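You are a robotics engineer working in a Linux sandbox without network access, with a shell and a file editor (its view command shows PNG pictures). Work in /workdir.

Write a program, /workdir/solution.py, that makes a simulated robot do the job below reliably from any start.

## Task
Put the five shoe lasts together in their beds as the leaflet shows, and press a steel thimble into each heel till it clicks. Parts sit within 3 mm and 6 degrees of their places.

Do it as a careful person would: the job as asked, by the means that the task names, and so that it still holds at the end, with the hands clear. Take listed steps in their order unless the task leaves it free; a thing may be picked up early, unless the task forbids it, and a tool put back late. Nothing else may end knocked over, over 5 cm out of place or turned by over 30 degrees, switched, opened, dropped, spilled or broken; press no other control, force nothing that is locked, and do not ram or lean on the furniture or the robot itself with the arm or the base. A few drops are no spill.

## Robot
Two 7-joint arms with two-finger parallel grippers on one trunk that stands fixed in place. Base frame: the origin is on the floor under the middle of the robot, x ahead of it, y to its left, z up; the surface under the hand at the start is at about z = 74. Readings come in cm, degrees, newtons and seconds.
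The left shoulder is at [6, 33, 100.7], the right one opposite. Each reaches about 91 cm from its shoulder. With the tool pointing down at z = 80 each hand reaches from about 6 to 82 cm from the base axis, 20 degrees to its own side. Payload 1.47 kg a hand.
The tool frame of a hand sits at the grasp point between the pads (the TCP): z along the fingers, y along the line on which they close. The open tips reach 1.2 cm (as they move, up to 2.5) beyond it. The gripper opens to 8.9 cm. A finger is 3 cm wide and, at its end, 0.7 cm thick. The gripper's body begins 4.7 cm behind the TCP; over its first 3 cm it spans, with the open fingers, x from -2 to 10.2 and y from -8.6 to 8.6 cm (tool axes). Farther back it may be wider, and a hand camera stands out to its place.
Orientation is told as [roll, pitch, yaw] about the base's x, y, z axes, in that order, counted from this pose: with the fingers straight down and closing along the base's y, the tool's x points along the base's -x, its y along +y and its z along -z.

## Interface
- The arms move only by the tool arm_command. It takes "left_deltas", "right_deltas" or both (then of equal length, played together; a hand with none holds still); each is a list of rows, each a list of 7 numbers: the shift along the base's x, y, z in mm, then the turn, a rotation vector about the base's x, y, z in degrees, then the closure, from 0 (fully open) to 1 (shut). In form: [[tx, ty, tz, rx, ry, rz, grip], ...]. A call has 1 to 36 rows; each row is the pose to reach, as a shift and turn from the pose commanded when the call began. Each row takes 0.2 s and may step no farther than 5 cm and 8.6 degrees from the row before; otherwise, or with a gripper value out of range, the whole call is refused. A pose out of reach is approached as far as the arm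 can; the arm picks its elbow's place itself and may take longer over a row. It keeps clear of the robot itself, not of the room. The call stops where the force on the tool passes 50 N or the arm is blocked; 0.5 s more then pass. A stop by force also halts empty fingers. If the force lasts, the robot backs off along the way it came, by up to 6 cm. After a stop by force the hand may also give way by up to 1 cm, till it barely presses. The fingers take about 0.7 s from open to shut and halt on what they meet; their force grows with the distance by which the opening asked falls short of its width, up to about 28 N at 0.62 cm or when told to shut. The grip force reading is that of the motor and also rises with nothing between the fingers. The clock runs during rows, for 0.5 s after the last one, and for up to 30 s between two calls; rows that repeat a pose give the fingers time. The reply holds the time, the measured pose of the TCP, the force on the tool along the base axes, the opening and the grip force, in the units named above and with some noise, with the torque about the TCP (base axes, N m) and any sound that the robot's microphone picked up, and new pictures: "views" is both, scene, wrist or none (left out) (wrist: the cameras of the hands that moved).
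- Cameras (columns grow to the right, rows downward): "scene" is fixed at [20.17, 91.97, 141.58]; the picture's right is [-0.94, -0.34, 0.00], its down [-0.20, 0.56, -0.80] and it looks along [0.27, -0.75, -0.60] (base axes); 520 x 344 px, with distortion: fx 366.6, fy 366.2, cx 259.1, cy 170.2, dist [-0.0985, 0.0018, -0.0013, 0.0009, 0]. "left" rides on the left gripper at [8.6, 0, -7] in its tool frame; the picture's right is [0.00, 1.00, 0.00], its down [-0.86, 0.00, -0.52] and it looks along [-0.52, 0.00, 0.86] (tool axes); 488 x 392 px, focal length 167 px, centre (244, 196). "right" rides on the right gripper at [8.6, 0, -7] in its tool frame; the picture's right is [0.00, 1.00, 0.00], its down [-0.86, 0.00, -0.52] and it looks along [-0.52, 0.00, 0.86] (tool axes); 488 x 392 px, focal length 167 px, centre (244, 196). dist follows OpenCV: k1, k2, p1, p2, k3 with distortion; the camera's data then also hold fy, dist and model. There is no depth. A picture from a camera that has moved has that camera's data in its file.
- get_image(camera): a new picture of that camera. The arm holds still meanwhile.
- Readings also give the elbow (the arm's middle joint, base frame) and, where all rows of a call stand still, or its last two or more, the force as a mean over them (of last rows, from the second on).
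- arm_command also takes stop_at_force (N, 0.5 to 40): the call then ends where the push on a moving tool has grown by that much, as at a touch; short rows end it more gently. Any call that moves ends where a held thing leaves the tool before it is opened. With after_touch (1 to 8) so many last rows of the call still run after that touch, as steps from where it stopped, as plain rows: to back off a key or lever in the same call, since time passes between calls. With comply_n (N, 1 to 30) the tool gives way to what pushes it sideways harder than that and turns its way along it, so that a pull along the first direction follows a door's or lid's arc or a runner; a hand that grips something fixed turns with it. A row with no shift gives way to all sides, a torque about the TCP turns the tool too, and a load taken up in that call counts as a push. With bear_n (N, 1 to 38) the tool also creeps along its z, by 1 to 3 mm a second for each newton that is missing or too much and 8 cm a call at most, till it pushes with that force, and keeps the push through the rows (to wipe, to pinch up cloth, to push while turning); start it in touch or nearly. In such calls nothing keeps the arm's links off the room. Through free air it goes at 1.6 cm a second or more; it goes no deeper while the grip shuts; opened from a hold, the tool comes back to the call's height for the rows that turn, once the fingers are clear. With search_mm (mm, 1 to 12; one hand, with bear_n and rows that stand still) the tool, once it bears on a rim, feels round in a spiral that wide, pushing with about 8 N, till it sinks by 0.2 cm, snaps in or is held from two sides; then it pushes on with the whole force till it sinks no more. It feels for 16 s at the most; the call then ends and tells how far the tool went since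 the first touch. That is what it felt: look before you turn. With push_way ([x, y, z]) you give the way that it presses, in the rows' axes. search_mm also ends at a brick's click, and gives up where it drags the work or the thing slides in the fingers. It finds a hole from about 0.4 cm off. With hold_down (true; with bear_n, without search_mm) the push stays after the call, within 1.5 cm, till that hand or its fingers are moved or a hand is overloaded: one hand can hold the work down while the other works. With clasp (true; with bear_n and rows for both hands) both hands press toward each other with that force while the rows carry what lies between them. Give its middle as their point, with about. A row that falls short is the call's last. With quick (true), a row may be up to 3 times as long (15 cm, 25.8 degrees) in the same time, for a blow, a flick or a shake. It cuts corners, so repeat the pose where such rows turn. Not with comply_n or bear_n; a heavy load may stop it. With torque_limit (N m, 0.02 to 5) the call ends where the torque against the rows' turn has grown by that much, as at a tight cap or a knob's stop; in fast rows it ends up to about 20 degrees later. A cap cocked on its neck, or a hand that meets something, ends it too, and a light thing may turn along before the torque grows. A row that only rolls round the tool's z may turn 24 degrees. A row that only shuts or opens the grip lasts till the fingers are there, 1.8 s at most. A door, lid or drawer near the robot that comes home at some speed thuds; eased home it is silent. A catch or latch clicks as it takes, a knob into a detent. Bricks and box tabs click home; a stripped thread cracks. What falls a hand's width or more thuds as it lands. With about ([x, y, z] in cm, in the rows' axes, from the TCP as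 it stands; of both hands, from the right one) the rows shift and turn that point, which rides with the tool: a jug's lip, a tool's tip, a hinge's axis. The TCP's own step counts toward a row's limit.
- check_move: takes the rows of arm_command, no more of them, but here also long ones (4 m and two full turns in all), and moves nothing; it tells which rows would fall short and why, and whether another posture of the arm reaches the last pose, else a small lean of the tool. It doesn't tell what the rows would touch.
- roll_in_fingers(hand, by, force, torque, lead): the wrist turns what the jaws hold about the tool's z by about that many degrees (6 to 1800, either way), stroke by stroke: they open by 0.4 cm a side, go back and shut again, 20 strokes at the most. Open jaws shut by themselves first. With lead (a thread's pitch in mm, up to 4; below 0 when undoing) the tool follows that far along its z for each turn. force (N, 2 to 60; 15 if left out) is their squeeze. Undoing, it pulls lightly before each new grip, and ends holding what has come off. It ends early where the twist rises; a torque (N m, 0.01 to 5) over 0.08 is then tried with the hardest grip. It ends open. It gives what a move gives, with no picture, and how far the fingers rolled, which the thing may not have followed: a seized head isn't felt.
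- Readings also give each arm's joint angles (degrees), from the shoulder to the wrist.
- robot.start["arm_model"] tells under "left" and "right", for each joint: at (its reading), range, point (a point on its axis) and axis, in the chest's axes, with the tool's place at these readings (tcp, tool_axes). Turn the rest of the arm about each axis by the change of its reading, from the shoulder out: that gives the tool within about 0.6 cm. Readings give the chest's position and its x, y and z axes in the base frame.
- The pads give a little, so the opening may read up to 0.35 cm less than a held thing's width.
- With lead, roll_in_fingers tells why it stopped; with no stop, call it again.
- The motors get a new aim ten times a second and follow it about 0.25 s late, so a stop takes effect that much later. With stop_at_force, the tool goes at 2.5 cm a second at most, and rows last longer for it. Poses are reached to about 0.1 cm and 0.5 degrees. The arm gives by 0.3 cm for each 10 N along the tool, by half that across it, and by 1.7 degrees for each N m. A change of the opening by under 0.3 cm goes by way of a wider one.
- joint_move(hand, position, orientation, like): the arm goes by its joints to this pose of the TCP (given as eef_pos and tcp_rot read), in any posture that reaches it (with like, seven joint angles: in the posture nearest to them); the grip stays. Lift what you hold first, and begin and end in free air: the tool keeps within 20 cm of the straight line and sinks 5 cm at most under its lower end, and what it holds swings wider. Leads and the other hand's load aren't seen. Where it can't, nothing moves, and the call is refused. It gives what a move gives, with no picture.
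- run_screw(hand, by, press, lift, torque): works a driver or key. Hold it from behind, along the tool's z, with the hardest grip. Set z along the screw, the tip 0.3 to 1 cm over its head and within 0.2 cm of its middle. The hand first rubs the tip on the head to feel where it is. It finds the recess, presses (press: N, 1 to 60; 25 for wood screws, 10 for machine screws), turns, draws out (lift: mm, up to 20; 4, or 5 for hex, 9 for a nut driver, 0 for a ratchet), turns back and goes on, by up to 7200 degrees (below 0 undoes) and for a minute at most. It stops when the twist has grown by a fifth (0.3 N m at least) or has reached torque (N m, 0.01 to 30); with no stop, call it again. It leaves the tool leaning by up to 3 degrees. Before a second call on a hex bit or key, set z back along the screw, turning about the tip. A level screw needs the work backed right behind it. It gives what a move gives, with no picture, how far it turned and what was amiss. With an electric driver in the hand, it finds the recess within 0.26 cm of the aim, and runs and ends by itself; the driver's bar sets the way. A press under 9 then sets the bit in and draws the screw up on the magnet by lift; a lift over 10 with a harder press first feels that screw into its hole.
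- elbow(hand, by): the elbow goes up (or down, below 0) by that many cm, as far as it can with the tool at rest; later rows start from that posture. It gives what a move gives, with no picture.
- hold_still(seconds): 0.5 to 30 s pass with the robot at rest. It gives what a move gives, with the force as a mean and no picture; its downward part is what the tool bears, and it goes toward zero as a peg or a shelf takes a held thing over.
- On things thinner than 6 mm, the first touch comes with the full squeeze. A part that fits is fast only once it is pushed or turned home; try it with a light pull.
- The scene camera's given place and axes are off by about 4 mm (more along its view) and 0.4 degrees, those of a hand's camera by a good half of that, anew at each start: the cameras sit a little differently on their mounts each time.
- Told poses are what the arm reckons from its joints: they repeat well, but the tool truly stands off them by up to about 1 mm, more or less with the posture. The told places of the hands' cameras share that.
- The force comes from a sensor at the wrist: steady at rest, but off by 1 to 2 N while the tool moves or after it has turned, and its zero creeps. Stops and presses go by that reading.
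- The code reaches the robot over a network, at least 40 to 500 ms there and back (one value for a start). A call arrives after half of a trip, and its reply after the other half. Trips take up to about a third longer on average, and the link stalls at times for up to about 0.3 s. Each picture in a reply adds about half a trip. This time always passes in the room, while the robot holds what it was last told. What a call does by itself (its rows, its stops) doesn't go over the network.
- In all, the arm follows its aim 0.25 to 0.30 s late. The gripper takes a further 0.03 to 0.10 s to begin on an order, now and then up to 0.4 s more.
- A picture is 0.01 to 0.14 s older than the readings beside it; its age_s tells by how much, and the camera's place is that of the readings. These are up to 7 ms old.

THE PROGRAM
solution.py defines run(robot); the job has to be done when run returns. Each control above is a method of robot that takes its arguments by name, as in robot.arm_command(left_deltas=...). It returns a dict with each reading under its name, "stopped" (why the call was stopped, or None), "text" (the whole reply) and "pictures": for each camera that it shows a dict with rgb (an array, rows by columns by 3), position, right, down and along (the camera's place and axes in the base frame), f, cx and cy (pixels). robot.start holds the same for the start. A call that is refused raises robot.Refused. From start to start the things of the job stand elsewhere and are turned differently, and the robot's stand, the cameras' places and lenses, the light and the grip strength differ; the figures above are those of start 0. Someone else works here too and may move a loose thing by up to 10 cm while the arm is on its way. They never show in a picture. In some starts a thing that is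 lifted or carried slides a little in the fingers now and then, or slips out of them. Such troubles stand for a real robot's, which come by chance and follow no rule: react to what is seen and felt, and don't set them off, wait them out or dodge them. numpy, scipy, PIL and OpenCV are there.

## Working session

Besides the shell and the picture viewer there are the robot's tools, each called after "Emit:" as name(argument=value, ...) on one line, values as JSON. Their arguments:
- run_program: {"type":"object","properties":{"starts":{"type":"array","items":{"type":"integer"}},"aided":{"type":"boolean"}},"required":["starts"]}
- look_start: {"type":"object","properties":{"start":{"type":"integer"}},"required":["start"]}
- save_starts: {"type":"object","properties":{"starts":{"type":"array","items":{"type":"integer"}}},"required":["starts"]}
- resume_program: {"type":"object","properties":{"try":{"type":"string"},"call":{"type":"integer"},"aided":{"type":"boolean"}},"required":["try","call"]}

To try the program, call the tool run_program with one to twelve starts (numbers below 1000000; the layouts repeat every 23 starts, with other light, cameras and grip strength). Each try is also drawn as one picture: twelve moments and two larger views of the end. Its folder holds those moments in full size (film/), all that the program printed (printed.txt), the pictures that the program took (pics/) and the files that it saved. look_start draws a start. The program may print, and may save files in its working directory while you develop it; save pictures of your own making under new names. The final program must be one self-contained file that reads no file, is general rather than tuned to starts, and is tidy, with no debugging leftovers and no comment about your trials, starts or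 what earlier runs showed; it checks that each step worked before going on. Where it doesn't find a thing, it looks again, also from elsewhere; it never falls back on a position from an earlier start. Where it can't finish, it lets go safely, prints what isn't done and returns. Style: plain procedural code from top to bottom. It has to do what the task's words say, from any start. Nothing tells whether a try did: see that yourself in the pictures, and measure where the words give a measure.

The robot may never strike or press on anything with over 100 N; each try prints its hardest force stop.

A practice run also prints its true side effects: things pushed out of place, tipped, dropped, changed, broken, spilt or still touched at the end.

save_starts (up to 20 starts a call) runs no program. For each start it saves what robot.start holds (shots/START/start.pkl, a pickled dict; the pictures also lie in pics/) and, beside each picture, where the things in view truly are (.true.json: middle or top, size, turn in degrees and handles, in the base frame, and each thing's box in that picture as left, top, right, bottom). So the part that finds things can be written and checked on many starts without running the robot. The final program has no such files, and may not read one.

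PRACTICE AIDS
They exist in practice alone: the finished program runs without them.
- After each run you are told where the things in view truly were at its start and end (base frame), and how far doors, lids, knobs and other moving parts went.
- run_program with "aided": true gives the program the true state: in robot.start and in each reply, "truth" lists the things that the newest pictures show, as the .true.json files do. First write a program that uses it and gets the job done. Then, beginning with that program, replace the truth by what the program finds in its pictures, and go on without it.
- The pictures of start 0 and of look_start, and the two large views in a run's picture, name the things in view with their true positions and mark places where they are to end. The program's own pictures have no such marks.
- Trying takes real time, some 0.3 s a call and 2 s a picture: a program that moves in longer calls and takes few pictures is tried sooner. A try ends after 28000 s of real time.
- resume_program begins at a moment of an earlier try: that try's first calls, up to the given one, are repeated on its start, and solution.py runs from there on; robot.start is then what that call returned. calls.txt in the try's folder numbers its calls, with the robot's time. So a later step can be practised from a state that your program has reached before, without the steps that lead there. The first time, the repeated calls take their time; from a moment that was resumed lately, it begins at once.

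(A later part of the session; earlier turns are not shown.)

```bash
cd /workdir && cat src/e_small.py src/f_plan.py
```

```text
# ---------------------------------------------------------------- finding the leaflet, other things and thimbles

def fused_maps(views, points, flattest=0.6):
    """What the views agree on at a level grid: edges, the sheen of steel, and the share that shows colour or wood.

    An edge is a complex number at twice the angle of its normal."""
    cell = norm(points[1, 0] - points[0, 0])
    edges, sheen, coloured, weights = np.zeros((4,) + points.shape[:2])
    for view in views:
        pixels = project(view, points)
        parts = grown((view["labels"] >= 0) & (view["labels"] != WOOD) & (norm(chroma(view["image"])) > 30), 1)
        level = sample(masked(np.log(view["image"] + 20), (view["hidden"] | parts)[..., None]), pixels)
        rows, columns = np.gradient(cv2.GaussianBlur(level, (0, 0), 0.08 / cell), cell, axis=(0, 1))
        slope = rows + 1j * columns
        edge = slope.mean(-1) ** 2 + 4 * (slope[..., 2] - slope[..., 0]) ** 2
        steepness = unit(place_of(view["camera"]) - points)[..., 2]
        weight = np.isfinite(edge) * np.clip((steepness - flattest) / 0.2, 0, 1)
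        edge = np.nan_to_num(edge)
        edges = edges + weight * edge / (abs(edge) + 0.06)
        sheen += weight * np.nan_to_num(3 * level[..., 2] - 2 * level[..., 1])
        coloured += weight * (sample((view["labels"] >= 0).astype(np.float32), pixels) > 0.5)
        weights += weight
    return edges / np.maximum(weights, 1), sheen / np.maximum(weights, 1e-3), coloured / np.maximum(weights, 1e-3)


def correlate(values, kernel):
    """The real part of a map's correlation with a kernel."""
    return sum(cv2.filter2D(part(values).astype(np.float32), -1, part(kernel).astype(np.float32),
                            borderType=cv2.BORDER_CONSTANT)
               for part in ((np.real, np.imag) if np.iscomplexobj(values) else (np.real,)))


def kernel_plane(half, cell):
    steps = np.arange(-round(half / cell), round(half / cell) + 1) * cell
    return steps[:, None] + 1j * steps


def mean_kernel(mask):
    return mask / mask.sum()


def find_leaflet(job, views):
    """The leaflet's pose, from the straight edge at its foot, or None."""
    cell = 0.15
    behind_plate = at_height(grid(np.arange(12, 40, cell), np.arange(-44, 44, cell)), TABLE - BED_FLOOR)
    points = apply(job["plate"], behind_plate)
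    edges = fused_maps(views, points, 0.4)[0]
    best, pose = 0.25, None
    for yaw in np.arange(-12, 12.1, 0.5):
        spin = np.exp(1j * np.radians(yaw))
        plane = kernel_plane(26, cell) / spin
        line, within = abs(plane.real) < 0.2, abs(plane.imag) < LEAFLET[0, 1]
        kernel = mean_kernel(line & within) - 0.3 * mean_kernel(line & ~within)
        score = correlate(edges, (kernel - mean_kernel(within & (abs(plane.real + 1.4) < 0.8))) * spin ** 2)
        if score.max() > best:
            middle = behind_plate[np.unravel_index(score.argmax(), score.shape)]
            best, pose = score.max(), job["plate"] @ shift(middle) @ turn(yaw * Z)
    return pose


def find_clutter(job, views):
    """Obstacles round the thimble block and all else of wood or colour that is no part of a last."""
    points = bench_points(job, 0.1, TABLE + BLOCK_HEIGHT)
    channels = []
    for view in views:
        known = silhouette(view, job["leaflet"], [LEAFLET])
        for thing in job["things"]:
            if thing["pose"] is not None:
                known |= grown(silhouette(view, thing["pose"], thing["pieces"]), 3)
        channels.append(masked(view["labels"] >= 0, known))
    filled = mean_seen(top_down(views, channels, points)) > 0.75
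    filled &= (depth_within(job, PLATE_CORNERS, points) < -0.5) & (depth_within(job, BENCH_CORNERS, points) > 1)
    filled = cv2.morphologyEx(filled.astype(np.uint8), cv2.MORPH_CLOSE, np.ones((5, 5)))
    clutter = []
    for outline in cv2.findContours(filled, cv2.RETR_EXTERNAL, cv2.CHAIN_APPROX_NONE)[0]:
        (x, y), size, yaw = cv2.minAreaRect(points[outline[:, 0, 1], outline[:, 0, 0], :2].astype(np.float32))
        if min(size) > 1.8:
            margin, height = (0, BLOCK_HEIGHT) if max(size) > 15 else (0.6, 3.2)
            half = np.divide(size, 2) + margin
            clutter.append(solid(shift((x, y, TABLE)) @ turn(yaw * Z), box_corners((*-half, 0), (*half, height))))
    return clutter


def thimble_scores(views, floor_points):
    """Yields how much each grid point looks like a standing thimble, and like one lying along each heading."""
    plane = kernel_plane(3, norm(floor_points[1, 0] - floor_points[0, 0]))
    ring = mean_kernel((abs(plane) > 0.25) & (abs(plane) < FLANGE_RADIUS + 0.1)) * np.exp(2j * np.angle(plane))
    edges, _, coloured = fused_maps(views, floor_points + THIMBLE_LENGTH * Z)
    yield None, 2.2 * correlate(edges, ring) - correlate(coloured, mean_kernel(abs(plane) < 0.7)) - 0.5
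    edges, sheen, coloured = fused_maps(views, floor_points + (THIMBLE_RADIUS + 0.2) * Z)
    for heading in range(0, 180, 10):
        spin = np.exp(1j * np.radians(heading))
        along, aside = (plane / spin).real, (plane / spin).imag
        zones = ((0, 1.2, 0, 0.35), (0, 1, 0.8, 0.2), (0, 1, -0.8, 0.2), (1.8, 0.3, 0, 0.35), (-1.8, 0.3, 0, 0.35))
        zones = [mean_kernel((abs(along - x) < length) & (abs(aside - y) < width)) for x, length, y, width in zones]
        middle, left, right, front, back = (correlate(sheen, zone) for zone in zones)
        ridge = np.minimum(middle - np.maximum(left, right), 2 * (middle - (front + back) / 2))
        grain = correlate(edges, -mean_kernel((abs(along) < 1.2) & (abs(aside) < 0.7)) * spin ** 2)
        yield heading, 2 * np.sqrt(np.clip(ridge, 0, 0.4)) * grain - 2 * correlate(coloured, zones[0])


def thimble_guesses(job, views, near=None, radius=0):
    """Scores and rough poses of what look like loose thimbles, best first."""
    model, guesses = new_thing("thimble"), []
    solids = obstacles(job, None, [thing for thing in job["things"] if thing["kind"] == "thimble"])
    for floor in (TABLE, PLATE_TOP - 0.2):
        points = bench_points(job, 0.125, floor, near, radius)
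        on_plate = depth_within(job, PLATE_CORNERS, points) > -0.5
        usable = (on_plate == (floor > TABLE)) & (depth_within(job, BENCH_CORNERS, points) > 0)
        if not usable.any():
            continue
        left, top, width, height = cv2.boundingRect(grown(usable, 20).astype(np.uint8))
        points, usable = (values[top:top + height, left:left + width] for values in (points, usable))
        headings, scores = zip(*thimble_scores(views, points))
        best = np.max(scores, 0) * usable
        for row, column in np.argwhere((best > 0.2) & (best == cv2.dilate(best, np.ones((15, 15))))):
            heading = headings[np.argmax([score[row, column] for score in scores])]
            pose = resting_pose(job, model, RESTS["thimble"][heading is not None], heading or 0, points[row, column])
            if ball_clearance(solids, apply(pose, model["centre"])[None], 0) > 0.2:
                guesses.append((best[row, column], pose))
    return sorted(guesses, key=lambda guess: -guess[0])


def thimble_marks(view, thing, pose):
    """Points and normals of a thimble's outline, and of the rims of the end that faces the camera."""
    points, _, normals = contour(view, thing, pose)
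    eye = apply(np.linalg.inv(pose), place_of(view["camera"]))
    rims = [circle(THIMBLE_RADIUS, 0, 16)] if unit(eye)[2] < -0.4 else []
    if unit(eye - THIMBLE_LENGTH * Z)[2] > 0.4:
        rims = [circle(FLANGE_RADIUS, THIMBLE_LENGTH), circle(BORE_RADIUS, THIMBLE_LENGTH, 16)]
    return np.concatenate([points] + rims), np.concatenate(
        [normals] + [outline_normals(project(view, apply(pose, rim))) for rim in rims])


def fit_thimble(thing, views, start, freedoms, frame=None):
    """The pose near the start with the clearest edges on the thimble's marks, and their clarity from 0 to 1.

    Each freedom is the largest change (shifts and turns in the given frame) to try along one direction."""
    frame = shift(apply(start, thing["centre"])) if frame is None else frame
    slopes = []
    for view in views:
        level = cv2.GaussianBlur(np.log(view["image"] + 20), (0, 0), 0.6)
        level = np.dstack([level.mean(2), 2 * (level[..., 2] - level[..., 1])])
        slopes.append(masked(np.dstack(np.gradient(level, axis=(1, 0))), view["hidden"][..., None]))
    values, pose, clarity = np.zeros(6), start, 0
    for scale, count in ((1, 15), (0.2, 7), (0.06, 7)):
        tries = grid(*[np.linspace(-scale, scale, count)] * len(freedoms)).reshape(-1, len(freedoms))
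        tries = values + tries @ np.array(freedoms, float)
        poses = frame @ shift(tries[:, :3]) @ turn(tries[:, 3:]) @ np.linalg.inv(frame) @ start
        scores = []
        for view, slope in zip(views, slopes):
            points, normals = thimble_marks(view, thing, pose)
            seen = sample(slope, project(view, apply_each(poses, points)))
            square = norm(seen[..., :2] * normals[:, :1] + seen[..., 2:] * normals[:, 1:]) ** 2
            whole = dot(seen, seen)
            scores.append((1.5 * square - 0.5 * whole) / (whole + 0.04 * np.sqrt(whole) + 1e-9))
        scores = mean_seen(np.concatenate(scores, 1), 1)
        values, pose, clarity = tries[scores.argmax()], poses[scores.argmax()], scores.max()
    return pose, clarity


def refine_thimble(job, thing, views, rough, margin=0.0):
    """A resting thimble's pose and the fit's clarity. Its ends are swapped if that fits better by the margin."""
    spot = apply(rough, thing["centre"])
    heading = angle_about(X, rough[:3, 2] * (1, 1, 0), Z)
    if abs(tilt_of(rough) - 90) < 45:
        starts, freedoms = ((1, heading), (1, heading + 180)), np.diag([0.6, 0.6, 0, 0, 0, 20])[[0, 1, 5]]
    else:
        starts = ((0, 0), (2, 0)) if tilt_of(rough) < 90 else ((2, 0), (0, 0))
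        freedoms = np.diag([0.5, 0.5, 0, 0, 0, 0])[:2]
    fits = [fit_thimble(thing, views, resting_pose(job, thing, RESTS["thimble"][rest], yaw, spot), freedoms)
            for rest, yaw in starts]
    thing["quality"] = [fit[1] for fit in fits]
    return fits[int(fits[1][1] > fits[0][1] + margin)]


# ---------------------------------------------------------------- planning grips

STAGING_COST = 35  # of setting a thing down on the way and gripping it anew
RELEASE = 1.0  # how much the fingers open to let go
PITCHES = (0, -10, 10, -20, 20, -30, 30, -38, 38, -45, 45, -52, 52)
SKEWS = (0, -12, 12, -24, 24)
ROLLS = (0, -12, 12, -24, 24, -32, 32)


def grip_poses(point, closing, pitch, width, under):
    """Tool poses, leaning about their closing lines, whose pads cover the point and reach so far below it."""
    down = unit(across(-Z, closing))
    level = np.cross(closing, down)
    poses = shift(0 * closing)
    poses[:, :3, :3] = np.stack([level, closing, down], -1)
    slope, lower = np.tan(np.radians(np.maximum(abs(pitch), 0.01))), np.where(pitch > 0, -1, 1)
    covered = np.minimum(under / slope, 3 * np.hypot(1, slope) - under * slope)
    corner = point + under * down + lower * level * (covered - under * slope) / 2
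    corner -= down * np.maximum((width / 2 + 0.7) * abs(closing[:, 2:]) - 0.1 * width, 0) / -down[:, 2:]
    return shift(corner) @ poses @ turn(pitch * Y) @ shift(-1.5 * lower * X - tip_reach(width) * Z)


def grip_options(thing):
    """Costs, widths, whether the pads meet the thing squarely, and tool poses of the ways to grip it."""
    options = []
    for point, line, width, under, cost in GRIPS[thing["kind"]]:
        stretch = np.ones(3) if thing["kind"] == "thimble" else 1 + np.r_[BED_GROWTH, 0] * (thing["size"] - 2)
        point, width = apply(thing["pose"], point * stretch), width * norm(line * stretch)
        line = thing["pose"][:3, :3] @ line
        is_round = thing["kind"] == "thimble" and abs(thing["pose"][2, 2]) > 0.9
        choices = grid((1, -1), range(0, 180, 15) if is_round else SKEWS, ROLLS[:1] if is_round else ROLLS, PITCHES)
        sign, skew, roll, pitch = choices.reshape(-1, 4).T[..., None]
        closing = sign * apply_each(turn(skew * Z) @ turn(roll * unit(np.cross(line, Z))), line[None])[:, 0]
        usable = abs(closing[:, 2]) < 0.66
        amiss = (abs(skew) * (not is_round) + 2 * abs(roll))[usable, 0]
        if usable.any():
            options.append((float(cost) + amiss, width + 0 * amiss, amiss == 0,
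                            grip_poses(point, closing[usable], pitch[usable], width, under)))
    return [np.concatenate(column) for column in zip(*options)]


def posture_cost(solids, hand, paths):
    """The cost of each row of tool poses: it grows with their lean and near the end of the reach."""
    joints, spare, elbow, wrist = solve_arm(hand, paths)
    spare = spare.min(-1)
    usable = (spare > 0) & (np.ptp(joints[..., 6], axis=-1) < 60) & (arm_clearance(solids, elbow, wrist).min(-1) > 0.5)
    cost = (angle_between(paths[..., 0, :3, 2], -Z) / 12) ** 2 + 5 * np.maximum(2 - spare, 0)
    return np.where(usable, cost + np.maximum(abs(joints[..., 6]).max(-1) - 140, 0) / 2, np.inf)


def crowding_cost(solids, path, gap):
    """Grows as the hand comes near things. It may come near bench and plate, but not touch them."""
    if hand_clearance(solids[:2], path, gap).min() < 0.05:
        return np.inf
    room = hand_clearance(solids[2:], path, gap).min()
    return 6 / (min(room, 1.3) + 0.2) - 4 if room > 0.03 else np.inf


def way_in(poses, distances):
    """Tool poses backed off along the fingers."""
    return poses[..., None, :, :] @ shift(np.outer(distances, -Z))


def way_up(poses, distances):
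    return shift(np.outer(distances, Z)) @ poses[..., None, :, :]


def plan_put(solids, hand, grip, width, goals):
    """The cost of the best of the goal poses for a thing that is held so, and that pose."""
    paths = way_up(goals @ np.linalg.inv(grip), (0, 1, 2.5, 4.5, 6.5))
    costs = posture_cost(solids, hand, paths[:, ::4])
    least, best = np.inf, None
    for i in np.argsort(costs):
        if costs[i] < least:
            cost = costs[i] + crowding_cost(solids, paths[i], min(width + RELEASE, OPEN))
            if cost < least:
                least, best = cost, goals[i]
    return least, best


def plan_pick(job, thing, goals, limit=np.inf, staging_cost=STAGING_COST):
    """The cheapest way to grip a thing, counting what it costs to bring it to one of the goals; or None."""
    costs, widths, square, poses = grip_options(thing)
    for failed in thing["failed"]:
        costs += 25 * (abs(poses - failed)[:, :3, :3].max((1, 2)) < 0.4)
    paths = way_in(poses, (0, 1, 2, 3.5, 5, 7))
    ends = np.concatenate([paths[:, ::5], way_up(poses, [3])], 1)
    solids = {hand: obstacles(job, hand, [thing]) for hand in HANDS}
    costs[~square] += staging_cost
    costs = np.array([costs + posture_cost(solids[hand], hand, ends) for hand in HANDS])
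    own = [solid(thing["pose"], piece) for piece in thing["pieces"]]
    best = None
    for side, i in zip(*np.unravel_index(np.argsort(costs, None), costs.shape)):
        if costs[side, i] >= limit:
            break
        hand = HANDS[side]
        cost, opening = min((costs[side, i] + crowding_cost(solids[hand] + own, paths[i], opening), opening)
                            for opening in np.minimum(widths[i] + np.array([1.2, 2, 3.2]), OPEN))
        onward = np.inf
        if cost < limit and square[i]:
            onward, _ = plan_put(solids[hand], hand, np.linalg.inv(poses[i]) @ thing["pose"], widths[i], goals)
            cost += min(onward, staging_cost)
        if cost < limit:
            limit = cost
            best = {"cost": cost, "hand": hand, "pose": poses[i], "opening": opening, "width": widths[i],
                    "square": square[i], "direct": onward < staging_cost}
    return best
```

```bash
cd /workdir && cat src/g_survey.py
```

```text
# ---------------------------------------------------------------- surveying the bench

def new_job(robot):
    things = [new_thing(kind, size) for kind in ("forepart", "heel", "thimble") for size in range(len(COLOURS))]
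    job = {"robot": robot, "readings": {}, "things": things, "plate": None, "leaflet": None, "clutter": [],
           "closure": dict.fromkeys(HANDS, 0.0), "clicks": 0, "glimpses": [], "guesses": []}
    for name, count in (("arm_offset", 3), ("tool_offset", 3), ("mount_error", 6)):
        job[name] = {hand: np.zeros(count) for hand in HANDS}
    note(job, robot.start)
    return job


def look_from(job, hand, poses):
    """Take a picture from each of the tool poses that the hand can get to."""
    views = []
    solids = obstacles(job, hand)
    for pose in poses:
        here = tool_pose(job, hand)
        if solve_arm(hand, pose)[1] < 0 or clearance(solids, hand, pose[None], finger_gap(job, hand))[0] < 1:
            continue
        line = shift(np.linspace(place_of(here) - place_of(pose), 0, 12)) @ pose
        joints, spare, _, _ = solve_arm(hand, line)
        straight = (views and norm(turn_between(here, pose)) < 3 and spare.min() > 0 and np.ptp(joints[:, 6]) < 90
                    and clearance(solids, hand, line, finger_gap(job, hand)).min() > 1)
        if straight or go(job, hand, pose):
            move_to(job, hand, pose, speed=15)
            views.append(look(job, hand))
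    return views


def sweep_poses(job, hand):
    """Tool poses from which the camera covers this hand's half of the bench."""
    stations = [(-14, y) for y in (-3, 9, 21, 33)] + [(8, y) for y in (35, 22, 9, -4)]
    poses = []
    for x, y in stations:
        pose = job["plate"] @ upright_tool((x, SIDE[hand] * (y + 8.6), 16), SIDE[hand] * 90)
        nearer = shift(np.outer(np.arange(20), -X)) @ pose
        poses.append(nearer[np.argmax(solve_arm(hand, nearer)[1] > 1)])
    return poses


def calibration_poses(job, hand):
    """Tool poses that show the plate with the camera turned and tilted in different ways."""
    stations = (((-4, 3, 12), 0, 0), ((-7, -1, 10), -90, -20), ((-6, 5, 10), 180, 10))
    return [job["plate"] @ upright_tool((x, SIDE[hand] * y, z), SIDE[hand] * yaw) @ turn(tilt * Y)
            for (x, y, z), yaw, tilt in stations]


def overviews(job):
    """Yields pairs of pictures of the bench: those of the start, then others from high above it."""
    yield [make_view(job, hand, job["robot"].start["pictures"][hand]) for hand in HANDS]
    for ahead, aside in ((40, 22), (52, 18)):
        for hand in HANDS:
            move_by(job, hand, (ahead, SIDE[hand] * aside, TABLE + 32) - place_of(tool_pose(job, hand)))
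        yield [look(job, hand) for hand in HANDS]


def survey(job, overview):
    """Find the plate, calibrate on it and find everything on the bench. Tells whether the plate was found."""
    job["plate"] = find_plate(overview)
    if job["plate"] is None:
        return False
    job["leaflet"] = job["plate"] @ shift((15, 0, TABLE - BED_FLOOR))
    views = []
    for hand in HANDS[::-1]:
        views += look_from(job, hand, sweep_poses(job, hand)) + look_from(job, hand, calibration_poses(job, hand))
    if not calibrate(job, views):
        return False
    leaflet = find_leaflet(job, views)
    if leaflet is not None:
        job["leaflet"] = leaflet
    for thing in job["things"]:
        if thing["kind"] != "thimble":
            thing["pose"] = find_part(job, thing, views)
    job["clutter"] = find_clutter(job, views)
    find_thimbles(job, views)
    return True


def find_thimbles(job, views, near=None, radius=0):
    """Give the thimbles that are not accounted for the poses of those that the views show. Note faint ones."""
    for score, rough in thimble_guesses(job, views, near, radius):
        lost = [thing for thing in thimbles(job) if thing["pose"] is None]
        if not lost:
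            return
        spot = apply(rough, lost[0]["centre"])
        if score > 0.45 and all(thing["pose"] is None or norm(centre_of(thing) - spot) > 2 for thing in thimbles(job)):
            pose, clarity = refine_thimble(job, lost[0], best_views(views, spot, 4), rough)
            say("thimble", score * clarity, clarity, np.array(lost[0]["quality"]), apply(pose, lost[0]["centre"]), pose[:3, 2])
            if score * clarity > 0.35:
                lost[0]["pose"] = pose
            elif clarity > 0.33:
                job["glimpses"].append((score * clarity, pose))


def look_round(job, spot):
    """Three pictures of a spot from different sides."""
    yaw, lean = grid(range(0, 360, 30), (0, 15, 30)).reshape(-1, 2).T[..., None]
    options = []
    for hand, height in itertools.product(HANDS, (12, 17)):
        outward = unit((spot - SHOULDER[hand]) * (1, 1, 0))
        poses = shift(spot) @ turn(lean * np.cross(outward, Z)) @ turn(yaw * Z) @ POINT_DOWN
        rows = poses[:, None] @ shift([(-5, -7, -height), (-1, 0, 1 - height), (-5, 7, -height)])
        solids = obstacles(job, hand)
        costs = posture_cost(solids, hand, rows) + height + norm(place_of(tool_pose(job, hand)) - spot) / 10
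        costs[hand_clearance(solids, rows, OPEN).min(1) < 1.5] = np.inf
        options.append((costs.min(), hand, rows[costs.argmin()]))
    _, hand, poses = min(options, key=lambda option: option[0])
    return look_from(job, hand, poses)


# ---------------------------------------------------------------- keeping track of things

def loose_things(job):
    return [thing for thing in job["things"] if not thing["seated"]]


def lose(thing):
    thing.update(last_pose=latest_pose(thing), pose=None, seated=False)


def presence(job, thing, view):
    """How clearly the picture shows a thing where it is known to lie: 1 or near it, 0, or NaN if out of sight."""
    shape = silhouette(view, thing["pose"], thing["pieces"])
    if thing["kind"] != "thimble":
        view = part_view(job, thing, view)
        sure = shape & ~view["unsure"]
        return (view["own"] | (view["coarse"][0] > 14))[sure].mean() if sure.sum() > max(300, shape.sum() / 2) else np.nan
    covered = view["hidden"] | np.pad(np.zeros(np.subtract(shape.shape, 8), bool), 4, constant_values=True)
    for other in job["things"]:
        if other["kind"] != "thimble" and other["pose"] is not None:
            covered |= silhouette(view, other["pose"], other["pieces"])
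    if not shape.any() or covered[shape].any() or norm(centre_of(thing) - place_of(view["camera"])) > 30:
        return np.nan
    return min(fit_thimble(thing, [view], thing["pose"], np.diag([0.3, 0.3, 0, 0, 0, 0])[:2])[1] / 0.35, 1)


def moved_things(job, views, spot):
    """The loose things round a spot that the pictures do not show where they were known to lie."""
    near = [thing for thing in loose_things(job) if thing["pose"] is not None and norm(centre_of(thing) - spot) < 22]
    shares = [np.array([presence(job, thing, view) for view in views]) for thing in near]
    return [thing for thing, share in zip(near, shares) if np.isfinite(share).any() and mean_seen(share) < 0.7]


def check_place(job, thing, view):
    """Bring a thing's pose up to date from one picture. Tells whether it lies where it was known to lie."""
    if thing["kind"] == "thimble":
        if abs(thing["pose"][2, 2]) > 0.9:
            pose, quality = fit_thimble(thing, [view], thing["pose"], np.diag([0.6, 0.6, 0, 0, 0, 0])[:2])
        else:
            pose, quality = refine_thimble(job, thing, [view], thing["pose"], 0.05)
            say("ends", np.array(thing["quality"]))
        there = quality > 0.33
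    else:
        quality, pose = settle_on(job, thing, [part_view(job, thing, view)], thing["pose"], True)
        there = quality > 0.55
    say("check", thing["name"], quality, place_of(pose) - place_of(thing["pose"]))
    if there:
        thing["pose"] = pose
    return there


def in_its_place(job, thing, pose):
    goal = bed_pose(job, thing["size"])
    off = np.maximum(apply(pose - goal, thing["centre"]), (-np.inf, -np.inf, 0))  # it cannot lie under the bed
    return norm(off) < 0.3 and norm(turn_between(goal, pose)) < 6


def check_seat(job, thing, views):
    """Measure whether a part that was put into its bed sits in its place. One view does not tell its height."""
    views = [part_view(job, thing, view) for view in views]
    goal = bed_pose(job, thing["size"])
    level, quality = fit_outline(job, thing, views, goal, (0.3, 0.3, 0.01, 0.01, 0.01, 3))
    pose = level
    if len(views) > 1:
        pose, quality = fit_outline(job, thing, views, goal, (0.3, 0.3, 0.1, 1, 1, 3))
    say("seat", thing["name"], len(views), quality, apply(pose - goal, thing["centre"]), turn_between(goal, pose))
    if quality > 0.4 and in_its_place(job, thing, pose):
        thing["pose"], thing["seated"] = level, True
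    else:
        thing["pose"] = pose
        lose(thing)


def find_lost(job, views, near=None, radius=0):
    if not views:
        return
    for thing in job["things"]:
        if thing["pose"] is None and thing["kind"] != "thimble":
            thing["pose"] = find_part(job, thing, views)
            thing["seated"] = thing["pose"] is not None and in_its_place(job, thing, thing["pose"])
            report(job, thing, "found")
    if any(thing["pose"] is None for thing in thimbles(job)):
        find_thimbles(job, views, near, radius)


def look_again(job, spot):
    """Bring the poses of the things round a spot up to date."""
    spot = at_height(spot[:2], TABLE + 2)
    views = look_round(job, spot)
    for thing in moved_things(job, views, spot):
        say("MOVED", thing["name"])
        lose(thing)
    for thing in job["things"]:
        if thing["seated"] and thing["kind"] != "thimble" and norm(centre_of(thing) - spot) < 12:
            if len(best_views(views, centre_of(thing), 3)) > 1:
                check_seat(job, thing, views)
    find_lost(job, views, spot, 20)


def search(job, thing):
    """Look for a lost thing where it was last seen, then all over the bench, then spot by spot from other sides."""
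    last_seen = place_of(job["plate"]) if thing["last_pose"] is None else apply(thing["last_pose"], thing["centre"])
    job["glimpses"] = []
    look_again(job, last_seen)
    if thing["pose"] is None:
        find_lost(job, [view for hand in HANDS for view in look_from(job, hand, sweep_poses(job, hand))])
    for spot in sorted(bench_points(job, 18, TABLE).reshape(-1, 3), key=lambda spot: norm(spot - last_seen)):
        if thing["pose"] is None:
            look_again(job, spot)
    for _, pose in sorted(job["glimpses"], key=lambda glimpse: -glimpse[0]):
        untried = all(norm(place_of(pose - tried)) > 3.5 for tried in job["guesses"])
        if thing["pose"] is None and thing["kind"] == "thimble" and untried:
            thing["pose"] = pose
            job["guesses"].append(pose)
            say("GUESS", place_of(pose))
    thing["missing"] = thing["pose"] is None
```

```bash
cd /workdir && cat src/h_work.py | head -420
```

```text
# ---------------------------------------------------------------- picking up and holding

HOVER = 7.0  # how far back from a grip, or above a goal, the hand stops to look
LIFT = 2.5  # how far a thing is lifted before its hold is checked


def pick_up(job, thing, plan):
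    """Grip and lift a thing. Gives the hold (hand, thing, and its pose in the tool frame), or None."""
    hand, spot = plan["hand"], centre_of(thing)
    say("plan", thing["name"], {k: v for k, v in plan.items() if k != "pose"}, plan["pose"][:3, 2], plan["pose"][:3, 0])
    grasp, hover = np.linalg.inv(thing["pose"]) @ plan["pose"], plan["pose"] @ shift(-HOVER * Z)
    set_gap(job, hand, plan["opening"])
    if not go(job, hand, hover):
        thing["failed"].append(plan["pose"])
        say("NO ROUTE")
        return None
    view = look(job, hand)
    if not check_place(job, thing, view):
        lose(thing)
        return None
    report(job, thing, "hover")
    if not thing["doubted"] and moved_things(job, [view], spot):
        say("NEIGHBOUR", [t["name"] for t in moved_things(job, [view], spot)])
        thing["doubted"] = True
        look_again(job, spot)
        return None
    thing["doubted"] = False
    if norm(centre_of(thing) - spot) > 0.5 or norm(turn_between(plan["pose"], thing["pose"] @ grasp)) > 12:
        return None
    blocked = move_to(job, hand, thing["pose"] @ grasp, stop_at_force=5)["stopped"]
    if not blocked and not presence(job, thing, look_between_fingers(job, hand)) < 0.6:
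        set_gap(job, hand, 0)
        gap = finger_gap(job, hand)
        hold = {"hand": hand, "thing": thing, "grip": np.linalg.inv(tool_pose(job, hand)) @ thing["pose"]}
        if abs(gap - plan["width"]) < 0.15 * plan["width"] + 0.3:
            move_by(job, hand, LIFT * Z, speed=4)
            say("gap", gap, finger_gap(job, hand))
            if finger_gap(job, hand) > gap - 0.5 and see_hold(job, hold):
                return hold
            if finger_gap(job, hand) > EMPTY:
                move_by(job, hand, -LIFT * Z, speed=0.6, stop_at_force=4)
        set_gap(job, hand, max(plan["opening"], gap + RELEASE))
    say("PICK FAILED", blocked)
    thing["failed"].append(plan["pose"])
    lose(thing)
    move_to(job, hand, hover, speed=6)
    return None


def look_between_fingers(job, hand):
    """A picture for what lies between the fingers, which they cannot hide."""
    view = look(job, hand)
    return dict(view, hidden=view["palm"], whole=view)


def grip_point(hold):
    return apply(hold["grip"], THIMBLE_LENGTH * Z) if hold["thing"]["kind"] == "thimble" else 1.5 * Z


def line_of_sight(hold):
    return unit(grip_point(hold) - place_of(CAMERA_MOUNT))


def see_hold(job, hold):
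    """Measure how the thing sits in the fingers. Gives the picture, or None if it is not seen there."""
    hand, thing = hold["hand"], hold["thing"]
    if finger_gap(job, hand) < EMPTY:
        return None
    view = look_between_fingers(job, hand)
    start, frame = view["tool"] @ hold["grip"], view["tool"] @ shift(grip_point(hold))
    if thing["kind"] == "thimble":
        slide = np.r_[np.cross(Y, line_of_sight(hold)), 0, 0, 0]
        fits = [fit_thimble(thing, [view], start, freedoms, frame)
                for freedoms in ([0.2 * slide], [slide], [slide, (0, 0, 0, 0, 40, 0)])]
        (pose, quality), _ = max(zip(fits, (0, 0.06, 0.2)), key=lambda entry: entry[0][1] - entry[1])
        good = quality > 0.18
    else:
        views = [part_view(job, thing, view)]
        pose, quality = fit_outline(job, thing, views, start, (0.3, 0.05, 0.3, 1.5, 4, 2), frame)
        if quality < 0.7:
            wide = fit_outline(job, thing, views, start, (1, 0.3, 1, 8, 15, 12), frame, (16, 12) + REACHES)
            pose, quality = max((pose, quality), wide, key=lambda fit: fit[1])
        good = quality > 0.45 or (quality > 0.25 and overlap(views[0], thing, pose)[0] > 0.7)
    grip = np.linalg.inv(view["tool"]) @ pose
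    say("hold", quality, apply(grip, thing["centre"]) - apply(hold["grip"], thing["centre"]), turn_between(hold["grip"], grip), finger_gap(job, hand))
    thing["pose"] = pose if good else start
    hold["grip"] = np.linalg.inv(view["tool"]) @ thing["pose"]
    report(job, thing, "held")
    return view["whole"] if good else None


def follow_hand(job, hold):
    hold["thing"]["pose"] = tool_pose(job, hold["hand"]) @ hold["grip"]
    return finger_gap(job, hold["hand"]) > EMPTY


def carry(job, hold, pose):
    """Bring the held thing to a pose in free air. Gives the picture of it there, or None."""
    thing = hold["thing"]
    load = apply(hold["grip"], thing["points"][::3])
    if joined(job, thing):
        move_by(job, hold["hand"], (HEEL_HEIGHT - LIFT) * Z, speed=4)
    arrived = go(job, hold["hand"], pose @ np.linalg.inv(hold["grip"]), load, [thing])
    return see_hold(job, hold) if follow_hand(job, hold) and arrived else None


def move_held(job, hold, pose, **options):
    move_to(job, hold["hand"], pose @ np.linalg.inv(hold["grip"]), **options)
    return follow_hand(job, hold)


def feel_along(job, hold, aim, path, force=3.5):
    """Lead the held thing slowly through (x, y, z, speed) in the aim's frame till it meets something."""
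    rows, start = [np.zeros((1, 3))], place_of(hold["thing"]["pose"])
    for *point, speed in path:
        way = apply(aim, point) - start
        rows.append(np.linspace(rows[-1][-1], way, int(norm(way - rows[-1][-1]) / (0.2 * speed)) + 2)[1:])
    rows = np.concatenate(rows[1:])
    rows = rows[np.linspace(0, len(rows) - 1, min(len(rows), 36)).round().astype(int)]
    send(job, hold["hand"], np.c_[rows, 0 * rows], stop_at_force=force)
    return follow_hand(job, hold)


def height_over(thing, pose):
    return apply(thing["pose"] - pose, thing["centre"])[2]


def lowest_point(thing):
    return apply(thing["pose"], thing["points"])[:, 2].min()


def let_go(job, hold, rise):
    hand = hold["hand"]
    set_gap(job, hand, finger_gap(job, hand) + RELEASE)
    move_by(job, hand, rise * Z, speed=8)


# ---------------------------------------------------------------- putting things together

def ring_of_nudges(*radii):
    return [np.zeros(3)] * 2 + [nudge for i, radius in enumerate(radii) for nudge in circle(radius, 0, 6 * i + 6)]


# For each kind: the way into its place as (x, y, z, speed), the force that ends it, the height under which
# it is in, and the shifts to try where it snags. The heel comes down behind the forepart and closes up to it.
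WAYS_IN = {
    "forepart": (((-0.05, 0, 1.2, 0), (-0.05, 0, -0.25, 0.6)), 3.5, 0.22, ring_of_nudges(0.25)),
    "heel": (((-0.3, 0, 6, 0), (-0.3, 0, 5.1, 0.7), (-0.1, 0, 4.5, 0.5), (-0.05, 0, 0.7, 1.4), (-0.05, 0, -0.25, 0.7)),
             5.5, 0.25, ring_of_nudges(0.17)),
    "thimble": (((0, 0, 0.6, 0), (0, 0, -0.4, 0.45), (0, 0, -1.1, 0.6)), 6.5, -0.7, ring_of_nudges(0.15, 0.3))}


def plate_shift(job, view):
    """By how much the plate stands off its known place as the arm reckons it in this posture."""
    def misfit(values):
        return dot(project(view, apply(job["plate"], points) + values) - found, normals)

    values = np.zeros(3)
    for reach in (3, 2, 1.5):
        points, found, normals = bed_edges(view, view["camera"], shift(values) @ job["plate"], reach)
        values = robust_step(misfit, values, (0.04, 0.04, 0.02), reach / 4)
    say("plate", values, len(points))
    return values


def lead_in(job, hold, aim):
    """Lead the held thing into its place, trying again beside it where it snags. Tells whether it is in."""
    thing, hand = hold["thing"], hold["hand"]
    (entry, *path), force, depth, nudges = WAYS_IN[thing["kind"]]
    for nudge in nudges:
        above = aim @ shift(entry[:3] + nudge)
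        for _ in range(3):
            apart = norm(place_of(thing["pose"]) - place_of(above))
            if apart < 0.06:
                break
            if not (move_held(job, hold, above, stop_at_force=5) and (apart < 0.25 or see_hold(job, hold))):
                return False
        in_sight = thing["kind"] != "heel"  # down in its bed a heel shows too little of its outline
        if not feel_along(job, hold, aim @ shift(nudge), path, force) or (in_sight and not see_hold(job, hold)):
            return False
        height = height_over(thing, aim)
        say("lead", nudge, place_of(np.linalg.inv(aim) @ thing["pose"]), height, job["readings"][hand + "_contact_force"])
        if height < depth:
            return True
        if thing["kind"] == "thimble" and nudge is nudges[0] and abs(height) > 0.2:
            sight = line_of_sight(hold)  # the touch tells the slip along it, which the camera cannot
            slip = np.clip(height, -0.45, 0.45) * sight / (tool_pose(job, hand)[2, :3] @ sight)
            hold["grip"] = shift(-slip) @ hold["grip"]
        move_by(job, hand, max(entry[2] - height, 0.5) * Z, speed=4)
        if not (follow_hand(job, hold) and (in_sight or see_hold(job, hold))):
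            return False
    return False


def seat_part(job, hold, goal):
    """Put a forepart into its bed, or slide a heel down its forepart's dovetail. Tells whether it let go."""
    thing = hold["thing"]
    view = carry(job, hold, shift(HOVER * Z) @ goal)
    if view is None or hand_clearance(obstacles(job, None, [thing]), (goal @ np.linalg.inv(hold["grip"]))[None],
                                      finger_gap(job, hold["hand"]))[0] < -0.15:
        return False
    offset = shift(plate_shift(job, view))
    aim = offset @ goal
    if thing["kind"] == "heel":
        forepart = part(job, "forepart", thing["size"])
        if presence(job, forepart, view) < 0.6:
            lose(forepart)
            return False
        aim, _ = fit_outline(job, forepart, [part_view(job, forepart, view)], aim,
                             (0.04, 0.04, 0.01, 0.01, 0.01, 0.5), reaches=REACHES[3:])
    if not lead_in(job, hold, aim):
        return False
    let_go(job, hold, HOVER)
    view = look(job, hold["hand"])
    check_seat(job, thing, [dict(view, camera=shift(-plate_shift(job, view)) @ view["camera"])])
    report(job, thing, "put")
    return True


def hole_pose(heel):
    """The pose of a thimble whose foot stands in the mouth of this heel's hole."""
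    return heel["pose"] @ shift(hole_mouth(heel))


def hole_shift(job, heel, view):
    """By how much the picture shows a heel's hole off its known place, or None if it does not show it."""
    def misfit(values):
        return dot(project(view, apply(heel["pose"], points) + values) - found, normals)[fall > 8]

    view, values = part_view(job, heel, view), np.zeros(3)
    for reach in REACHES[2:]:
        points, found, normals, fall = hole_edges(view, heel, shift(values) @ heel["pose"], reach)
        values = robust_step(misfit, values, (0.2, 0.2, 0.005), reach / 3)
    say("hole", values, (abs(misfit(values)) < 0.6).sum())
    return values if (abs(misfit(values)) < 0.6).sum() >= 10 else None


def seat_thimble(job, hold, goal):
    """Put a thimble into a heel's hole and press it home. Tells whether it let go."""
    thing, heel = hold["thing"], open_heel(job)
    aside = (goal @ np.linalg.inv(hold["grip"]))[:3, :3] @ np.cross(line_of_sight(hold), Y)
    sight = (goal @ np.linalg.inv(hold["grip"]))[:3, :3] @ line_of_sight(hold)
    view = carry(job, hold, shift(3.5 * Z + 2 * unit(across(aside, Z)) * (sight[2] < -0.8)) @ goal)
    if view is None:
        return False
    covered = view["hidden"] | grown(silhouette(view, thing["pose"], thing["pieces"]), 1)
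    offset = hole_shift(job, heel, dict(view, hidden=covered))
    aim = goal if offset is None else shift(offset) @ goal
    if lead_in(job, hold, aim):
        aim = thing["pose"]
    elif follow_hand(job, hold):
        return False
    mouth, clicks = at_height(place_of(aim)[:2], place_of(goal)[2]), job["clicks"]
    let_go(job, hold, 2.5)
    thing["pose"] = goal @ shift((FLANGE_THICKNESS - THIMBLE_LENGTH) * Z)
    height = press_home(job, hold["hand"], mouth)
    if job["clicks"] > clicks or FLANGE_THICKNESS < height < 1:
        thing["seated"] = heel["plugged"] = True
        heel["clicked"] = job["clicks"] > clicks
    else:
        lose(thing)
    return True


def press_home(job, hand, mouth):
    """Press on a hole with shut fingertips, ever harder, till it clicks. Gives the height at which they bore."""
    place, here = mouth + (tip_reach(0) + 2.2) * Z, tool_pose(job, hand)
    pose = shift(place) @ turn_onto(here[:3, 2], -Z) @ shift(-place_of(here)) @ here
    if norm(turn_between(here, pose)) > 15 or solve_arm(hand, pose)[1] < 3 or norm(place - place_of(here)) > 5:
        hand = min(HANDS, key=lambda arm: norm(mouth - SHOULDER[arm]))
        poses = upright_tool(place, np.arange(0, 360, 15)[:, None])
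        pose = poses[np.argmin(abs(solve_arm(hand, poses)[0][:, 6]))]
        if not go(job, hand, pose):
            return np.inf
    set_gap(job, hand, 0)
    clicks = job["clicks"]
    move_to(job, hand, pose)
    move_by(job, hand, -1.3 * Z, speed=1.5, stop_at_force=4)
    for force in (8, 14, 22, 32):
        send(job, hand, np.zeros((8, 6)), bear_n=force)
        say("press", force, place_of(tool_pose(job, hand)) - mouth - tip_reach(0) * Z, job["readings"][hand + "_contact_force"])
        if job["clicks"] > clicks:
            break
    height = place_of(tool_pose(job, hand))[2] - tip_reach(0) - mouth[2]
    move_by(job, hand, 4 * Z, speed=6)
    return height


# ---------------------------------------------------------------- setting things down on the way

def free_spots(job, hand, thing):
    """Spots of the bench with room for the thing and the fingers round it, roomiest first."""
    points = bench_points(job, 2, TABLE + 2).reshape(-1, 3)
    points = points[depth_within(job, BENCH_CORNERS, points) > 5]
    radius = 3 if thing["kind"] == "thimble" else 6
    room = ball_clearance(obstacles(job, None, [thing])[1:], points[:, None], radius)
    reach = [norm(across(points - SHOULDER[arm], Z)) for arm in (hand, OTHER[hand])]
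    costs = (abs(reach[0] - 50) / 3 + np.maximum(reach[1] - 65, 0) / 4
             - 4 * room - np.minimum(depth_within(job, BENCH_CORNERS, points), 13))
    spots = []
    for i in np.argsort(costs):
        if room[i] > 0 and len(spots) < 6 and all(norm(points[i] - spot) > 6 for spot in spots):
            spots.append(points[i])
    return spots


def resting_poses(job, thing, rest, spot):
    """The poses in which to let go of a thing at a spot: a little above the bench if it is to lie on its side."""
    poses = np.array([resting_pose(job, thing, rest, yaw, spot) for yaw in range(0, 360, 30)])
    return shift(0.5 * Z * (rest[2] > -0.2)) @ poses


def better_rests(thing):
    """The directions to turn down, best first, so that the thing settles upright or comes nearer to it."""
    down, tilt = -thing["pose"][2, :3], tilt_of(thing["pose"])
    leans = np.radians(np.arange(0, 85, 10.5))
    downs = np.outer(np.sin(leans), unit(across(down, Z))) - np.outer(np.cos(leans), Z)
    heights = ((thing["points"] - thing["centre"]) @ downs.T).max(0)
    balance = np.argmax(np.r_[np.diff(heights), -1] < 0)
    nearer = [rest for rest in np.array(RESTS[thing["kind"]][1:]) if angle_between(rest, -Z) < tilt - 25]
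    return [*downs[:max(min(balance, int(tilt / 20)), 1)], *nearer, *(unit(down + rest) for rest in nearer)]


def plan_righting(job, thing):
    """A grip with which a thing that has tipped over can be stood up, or turned part of the way; or None."""
    spots = [spot for hand in HANDS for spot in free_spots(job, hand, thing)[:2]]
    for rest in better_rests(thing) if spots else ():
        goals = np.concatenate([resting_poses(job, thing, rest, spot) for spot in spots])
        plan = plan_pick(job, thing, goals, staging_cost=np.inf)
        if plan:
            return plan
    return None


def plan_staging(job, hold, goals, taken):
    """Where to set the held thing down so that it can be gripped anew for one of the goals; or None."""
    hand, thing = hold["hand"], hold["thing"]
    solids, held = obstacles(job, hand, [thing]), thing["pose"]
    spots = [spot for spot in free_spots(job, hand, thing) if all(norm(spot - other) > 9 for other in taken)]
    least, best = np.inf, None
    for rest in better_rests(thing) + [-held[2, :3]]:
        for spot in spots:
            poses = resting_poses(job, thing, rest, spot)
            for half in (poses[:6], poses[6:]):
                cost, thing["pose"] = plan_put(solids, hand, hold["grip"], finger_gap(job, hand), half)
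                if least > 25 and cost < least:
                    plan = plan_pick(job, thing, goals, least - cost)
                    if plan:
                        least, best = cost + plan["cost"], thing["pose"]
        if best is not None:
            break
    thing["pose"] = held
    say("staging", least, None if best is None else (place_of(best), best[:3, 2]))
    return best


def set_down(job, hold, goals, taken=()):
    """Set the held thing on the bench, away from the spots that are taken, to be found and gripped anew."""
    thing, hand = hold["thing"], hold["hand"]
    for attempts_left in range(7)[::-1]:
        if not follow_hand(job, hold):
            say("LOST", thing["name"], place_of(tool_pose(job, hand)))
            break
        pose = plan_staging(job, hold, goals, taken)
        if pose is not None:
            taken = [*taken, apply(pose, thing["centre"])] if attempts_left % 2 else taken
            carry(job, hold, shift(HOVER * Z) @ pose)
            if follow_hand(job, hold) and norm(across(apply(thing["pose"] - pose, thing["centre"]), Z)) < 3:
                move_held(job, hold, shift(Z) @ pose, stop_at_force=5)
            elif attempts_left:
                continue
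        drop = lowest_point(thing) - TABLE
        if not (follow_hand(job, hold)
                and feel_along(job, hold, shift(place_of(thing["pose"])), [(0, 0, -drop - 0.4, 0.5)])):
            continue
        if pose is not None and attempts_left and lowest_point(thing) > TABLE + 0.8:
            say("BLOCKED", lowest_point(thing))
            move_by(job, hand, LIFT * Z, speed=6)
            continue
        set_gap(job, hand, finger_gap(job, hand) + RELEASE)
        move_to(job, hand, tool_pose(job, hand) @ shift(-HOVER * Z), speed=4)
        if pose is not None and norm(place_of(thing["pose"] - pose)) < 2:
            thing["pose"] = pose
            if tilt_of(pose) < 1 and check_place(job, thing, look(job, hand)):
                report(job, thing, "staged")
                return
        break
    lose(thing)


# ---------------------------------------------------------------- the job

LEAFLET_ORDER = ("orange", "green", "yellow", "red", "blue")
TRIES = 14


def open_heel(job):
    return next((thing for thing in job["things"]
                 if thing["kind"] == "heel" and thing["seated"] and not thing["plugged"]), None)


def goals_of(job, thing):
    """The poses in which a thing may be let into its place."""
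    if thing["kind"] != "thimble":
        return bed_pose(job, thing["size"])[None]
    heel = open_heel(job) or dict(part(job, "heel", 2), pose=bed_pose(job, 2))
    return hole_pose(heel) @ turn(np.outer(range(0, 360, 15), Z))


def make_room(job, thing, goals):
    """Set aside a loose thing that keeps the hand from this one or its place. Tells whether there is such a one."""
    spots = [centre_of(thing), place_of(goals[0])]
    least = (plan_pick(job, thing, goals) or {"cost": np.inf})["cost"]
    for other in loose_things(job):
        if other is thing or other["pose"] is None or norm(spots - centre_of(other)).min() > 15:
            continue
        pose, other["pose"] = other["pose"], None
        helps = plan_pick(job, thing, goals, least - 10)
        other["pose"] = pose
        plan = helps and plan_pick(job, other, goals_of(job, other), staging_cost=0)
```

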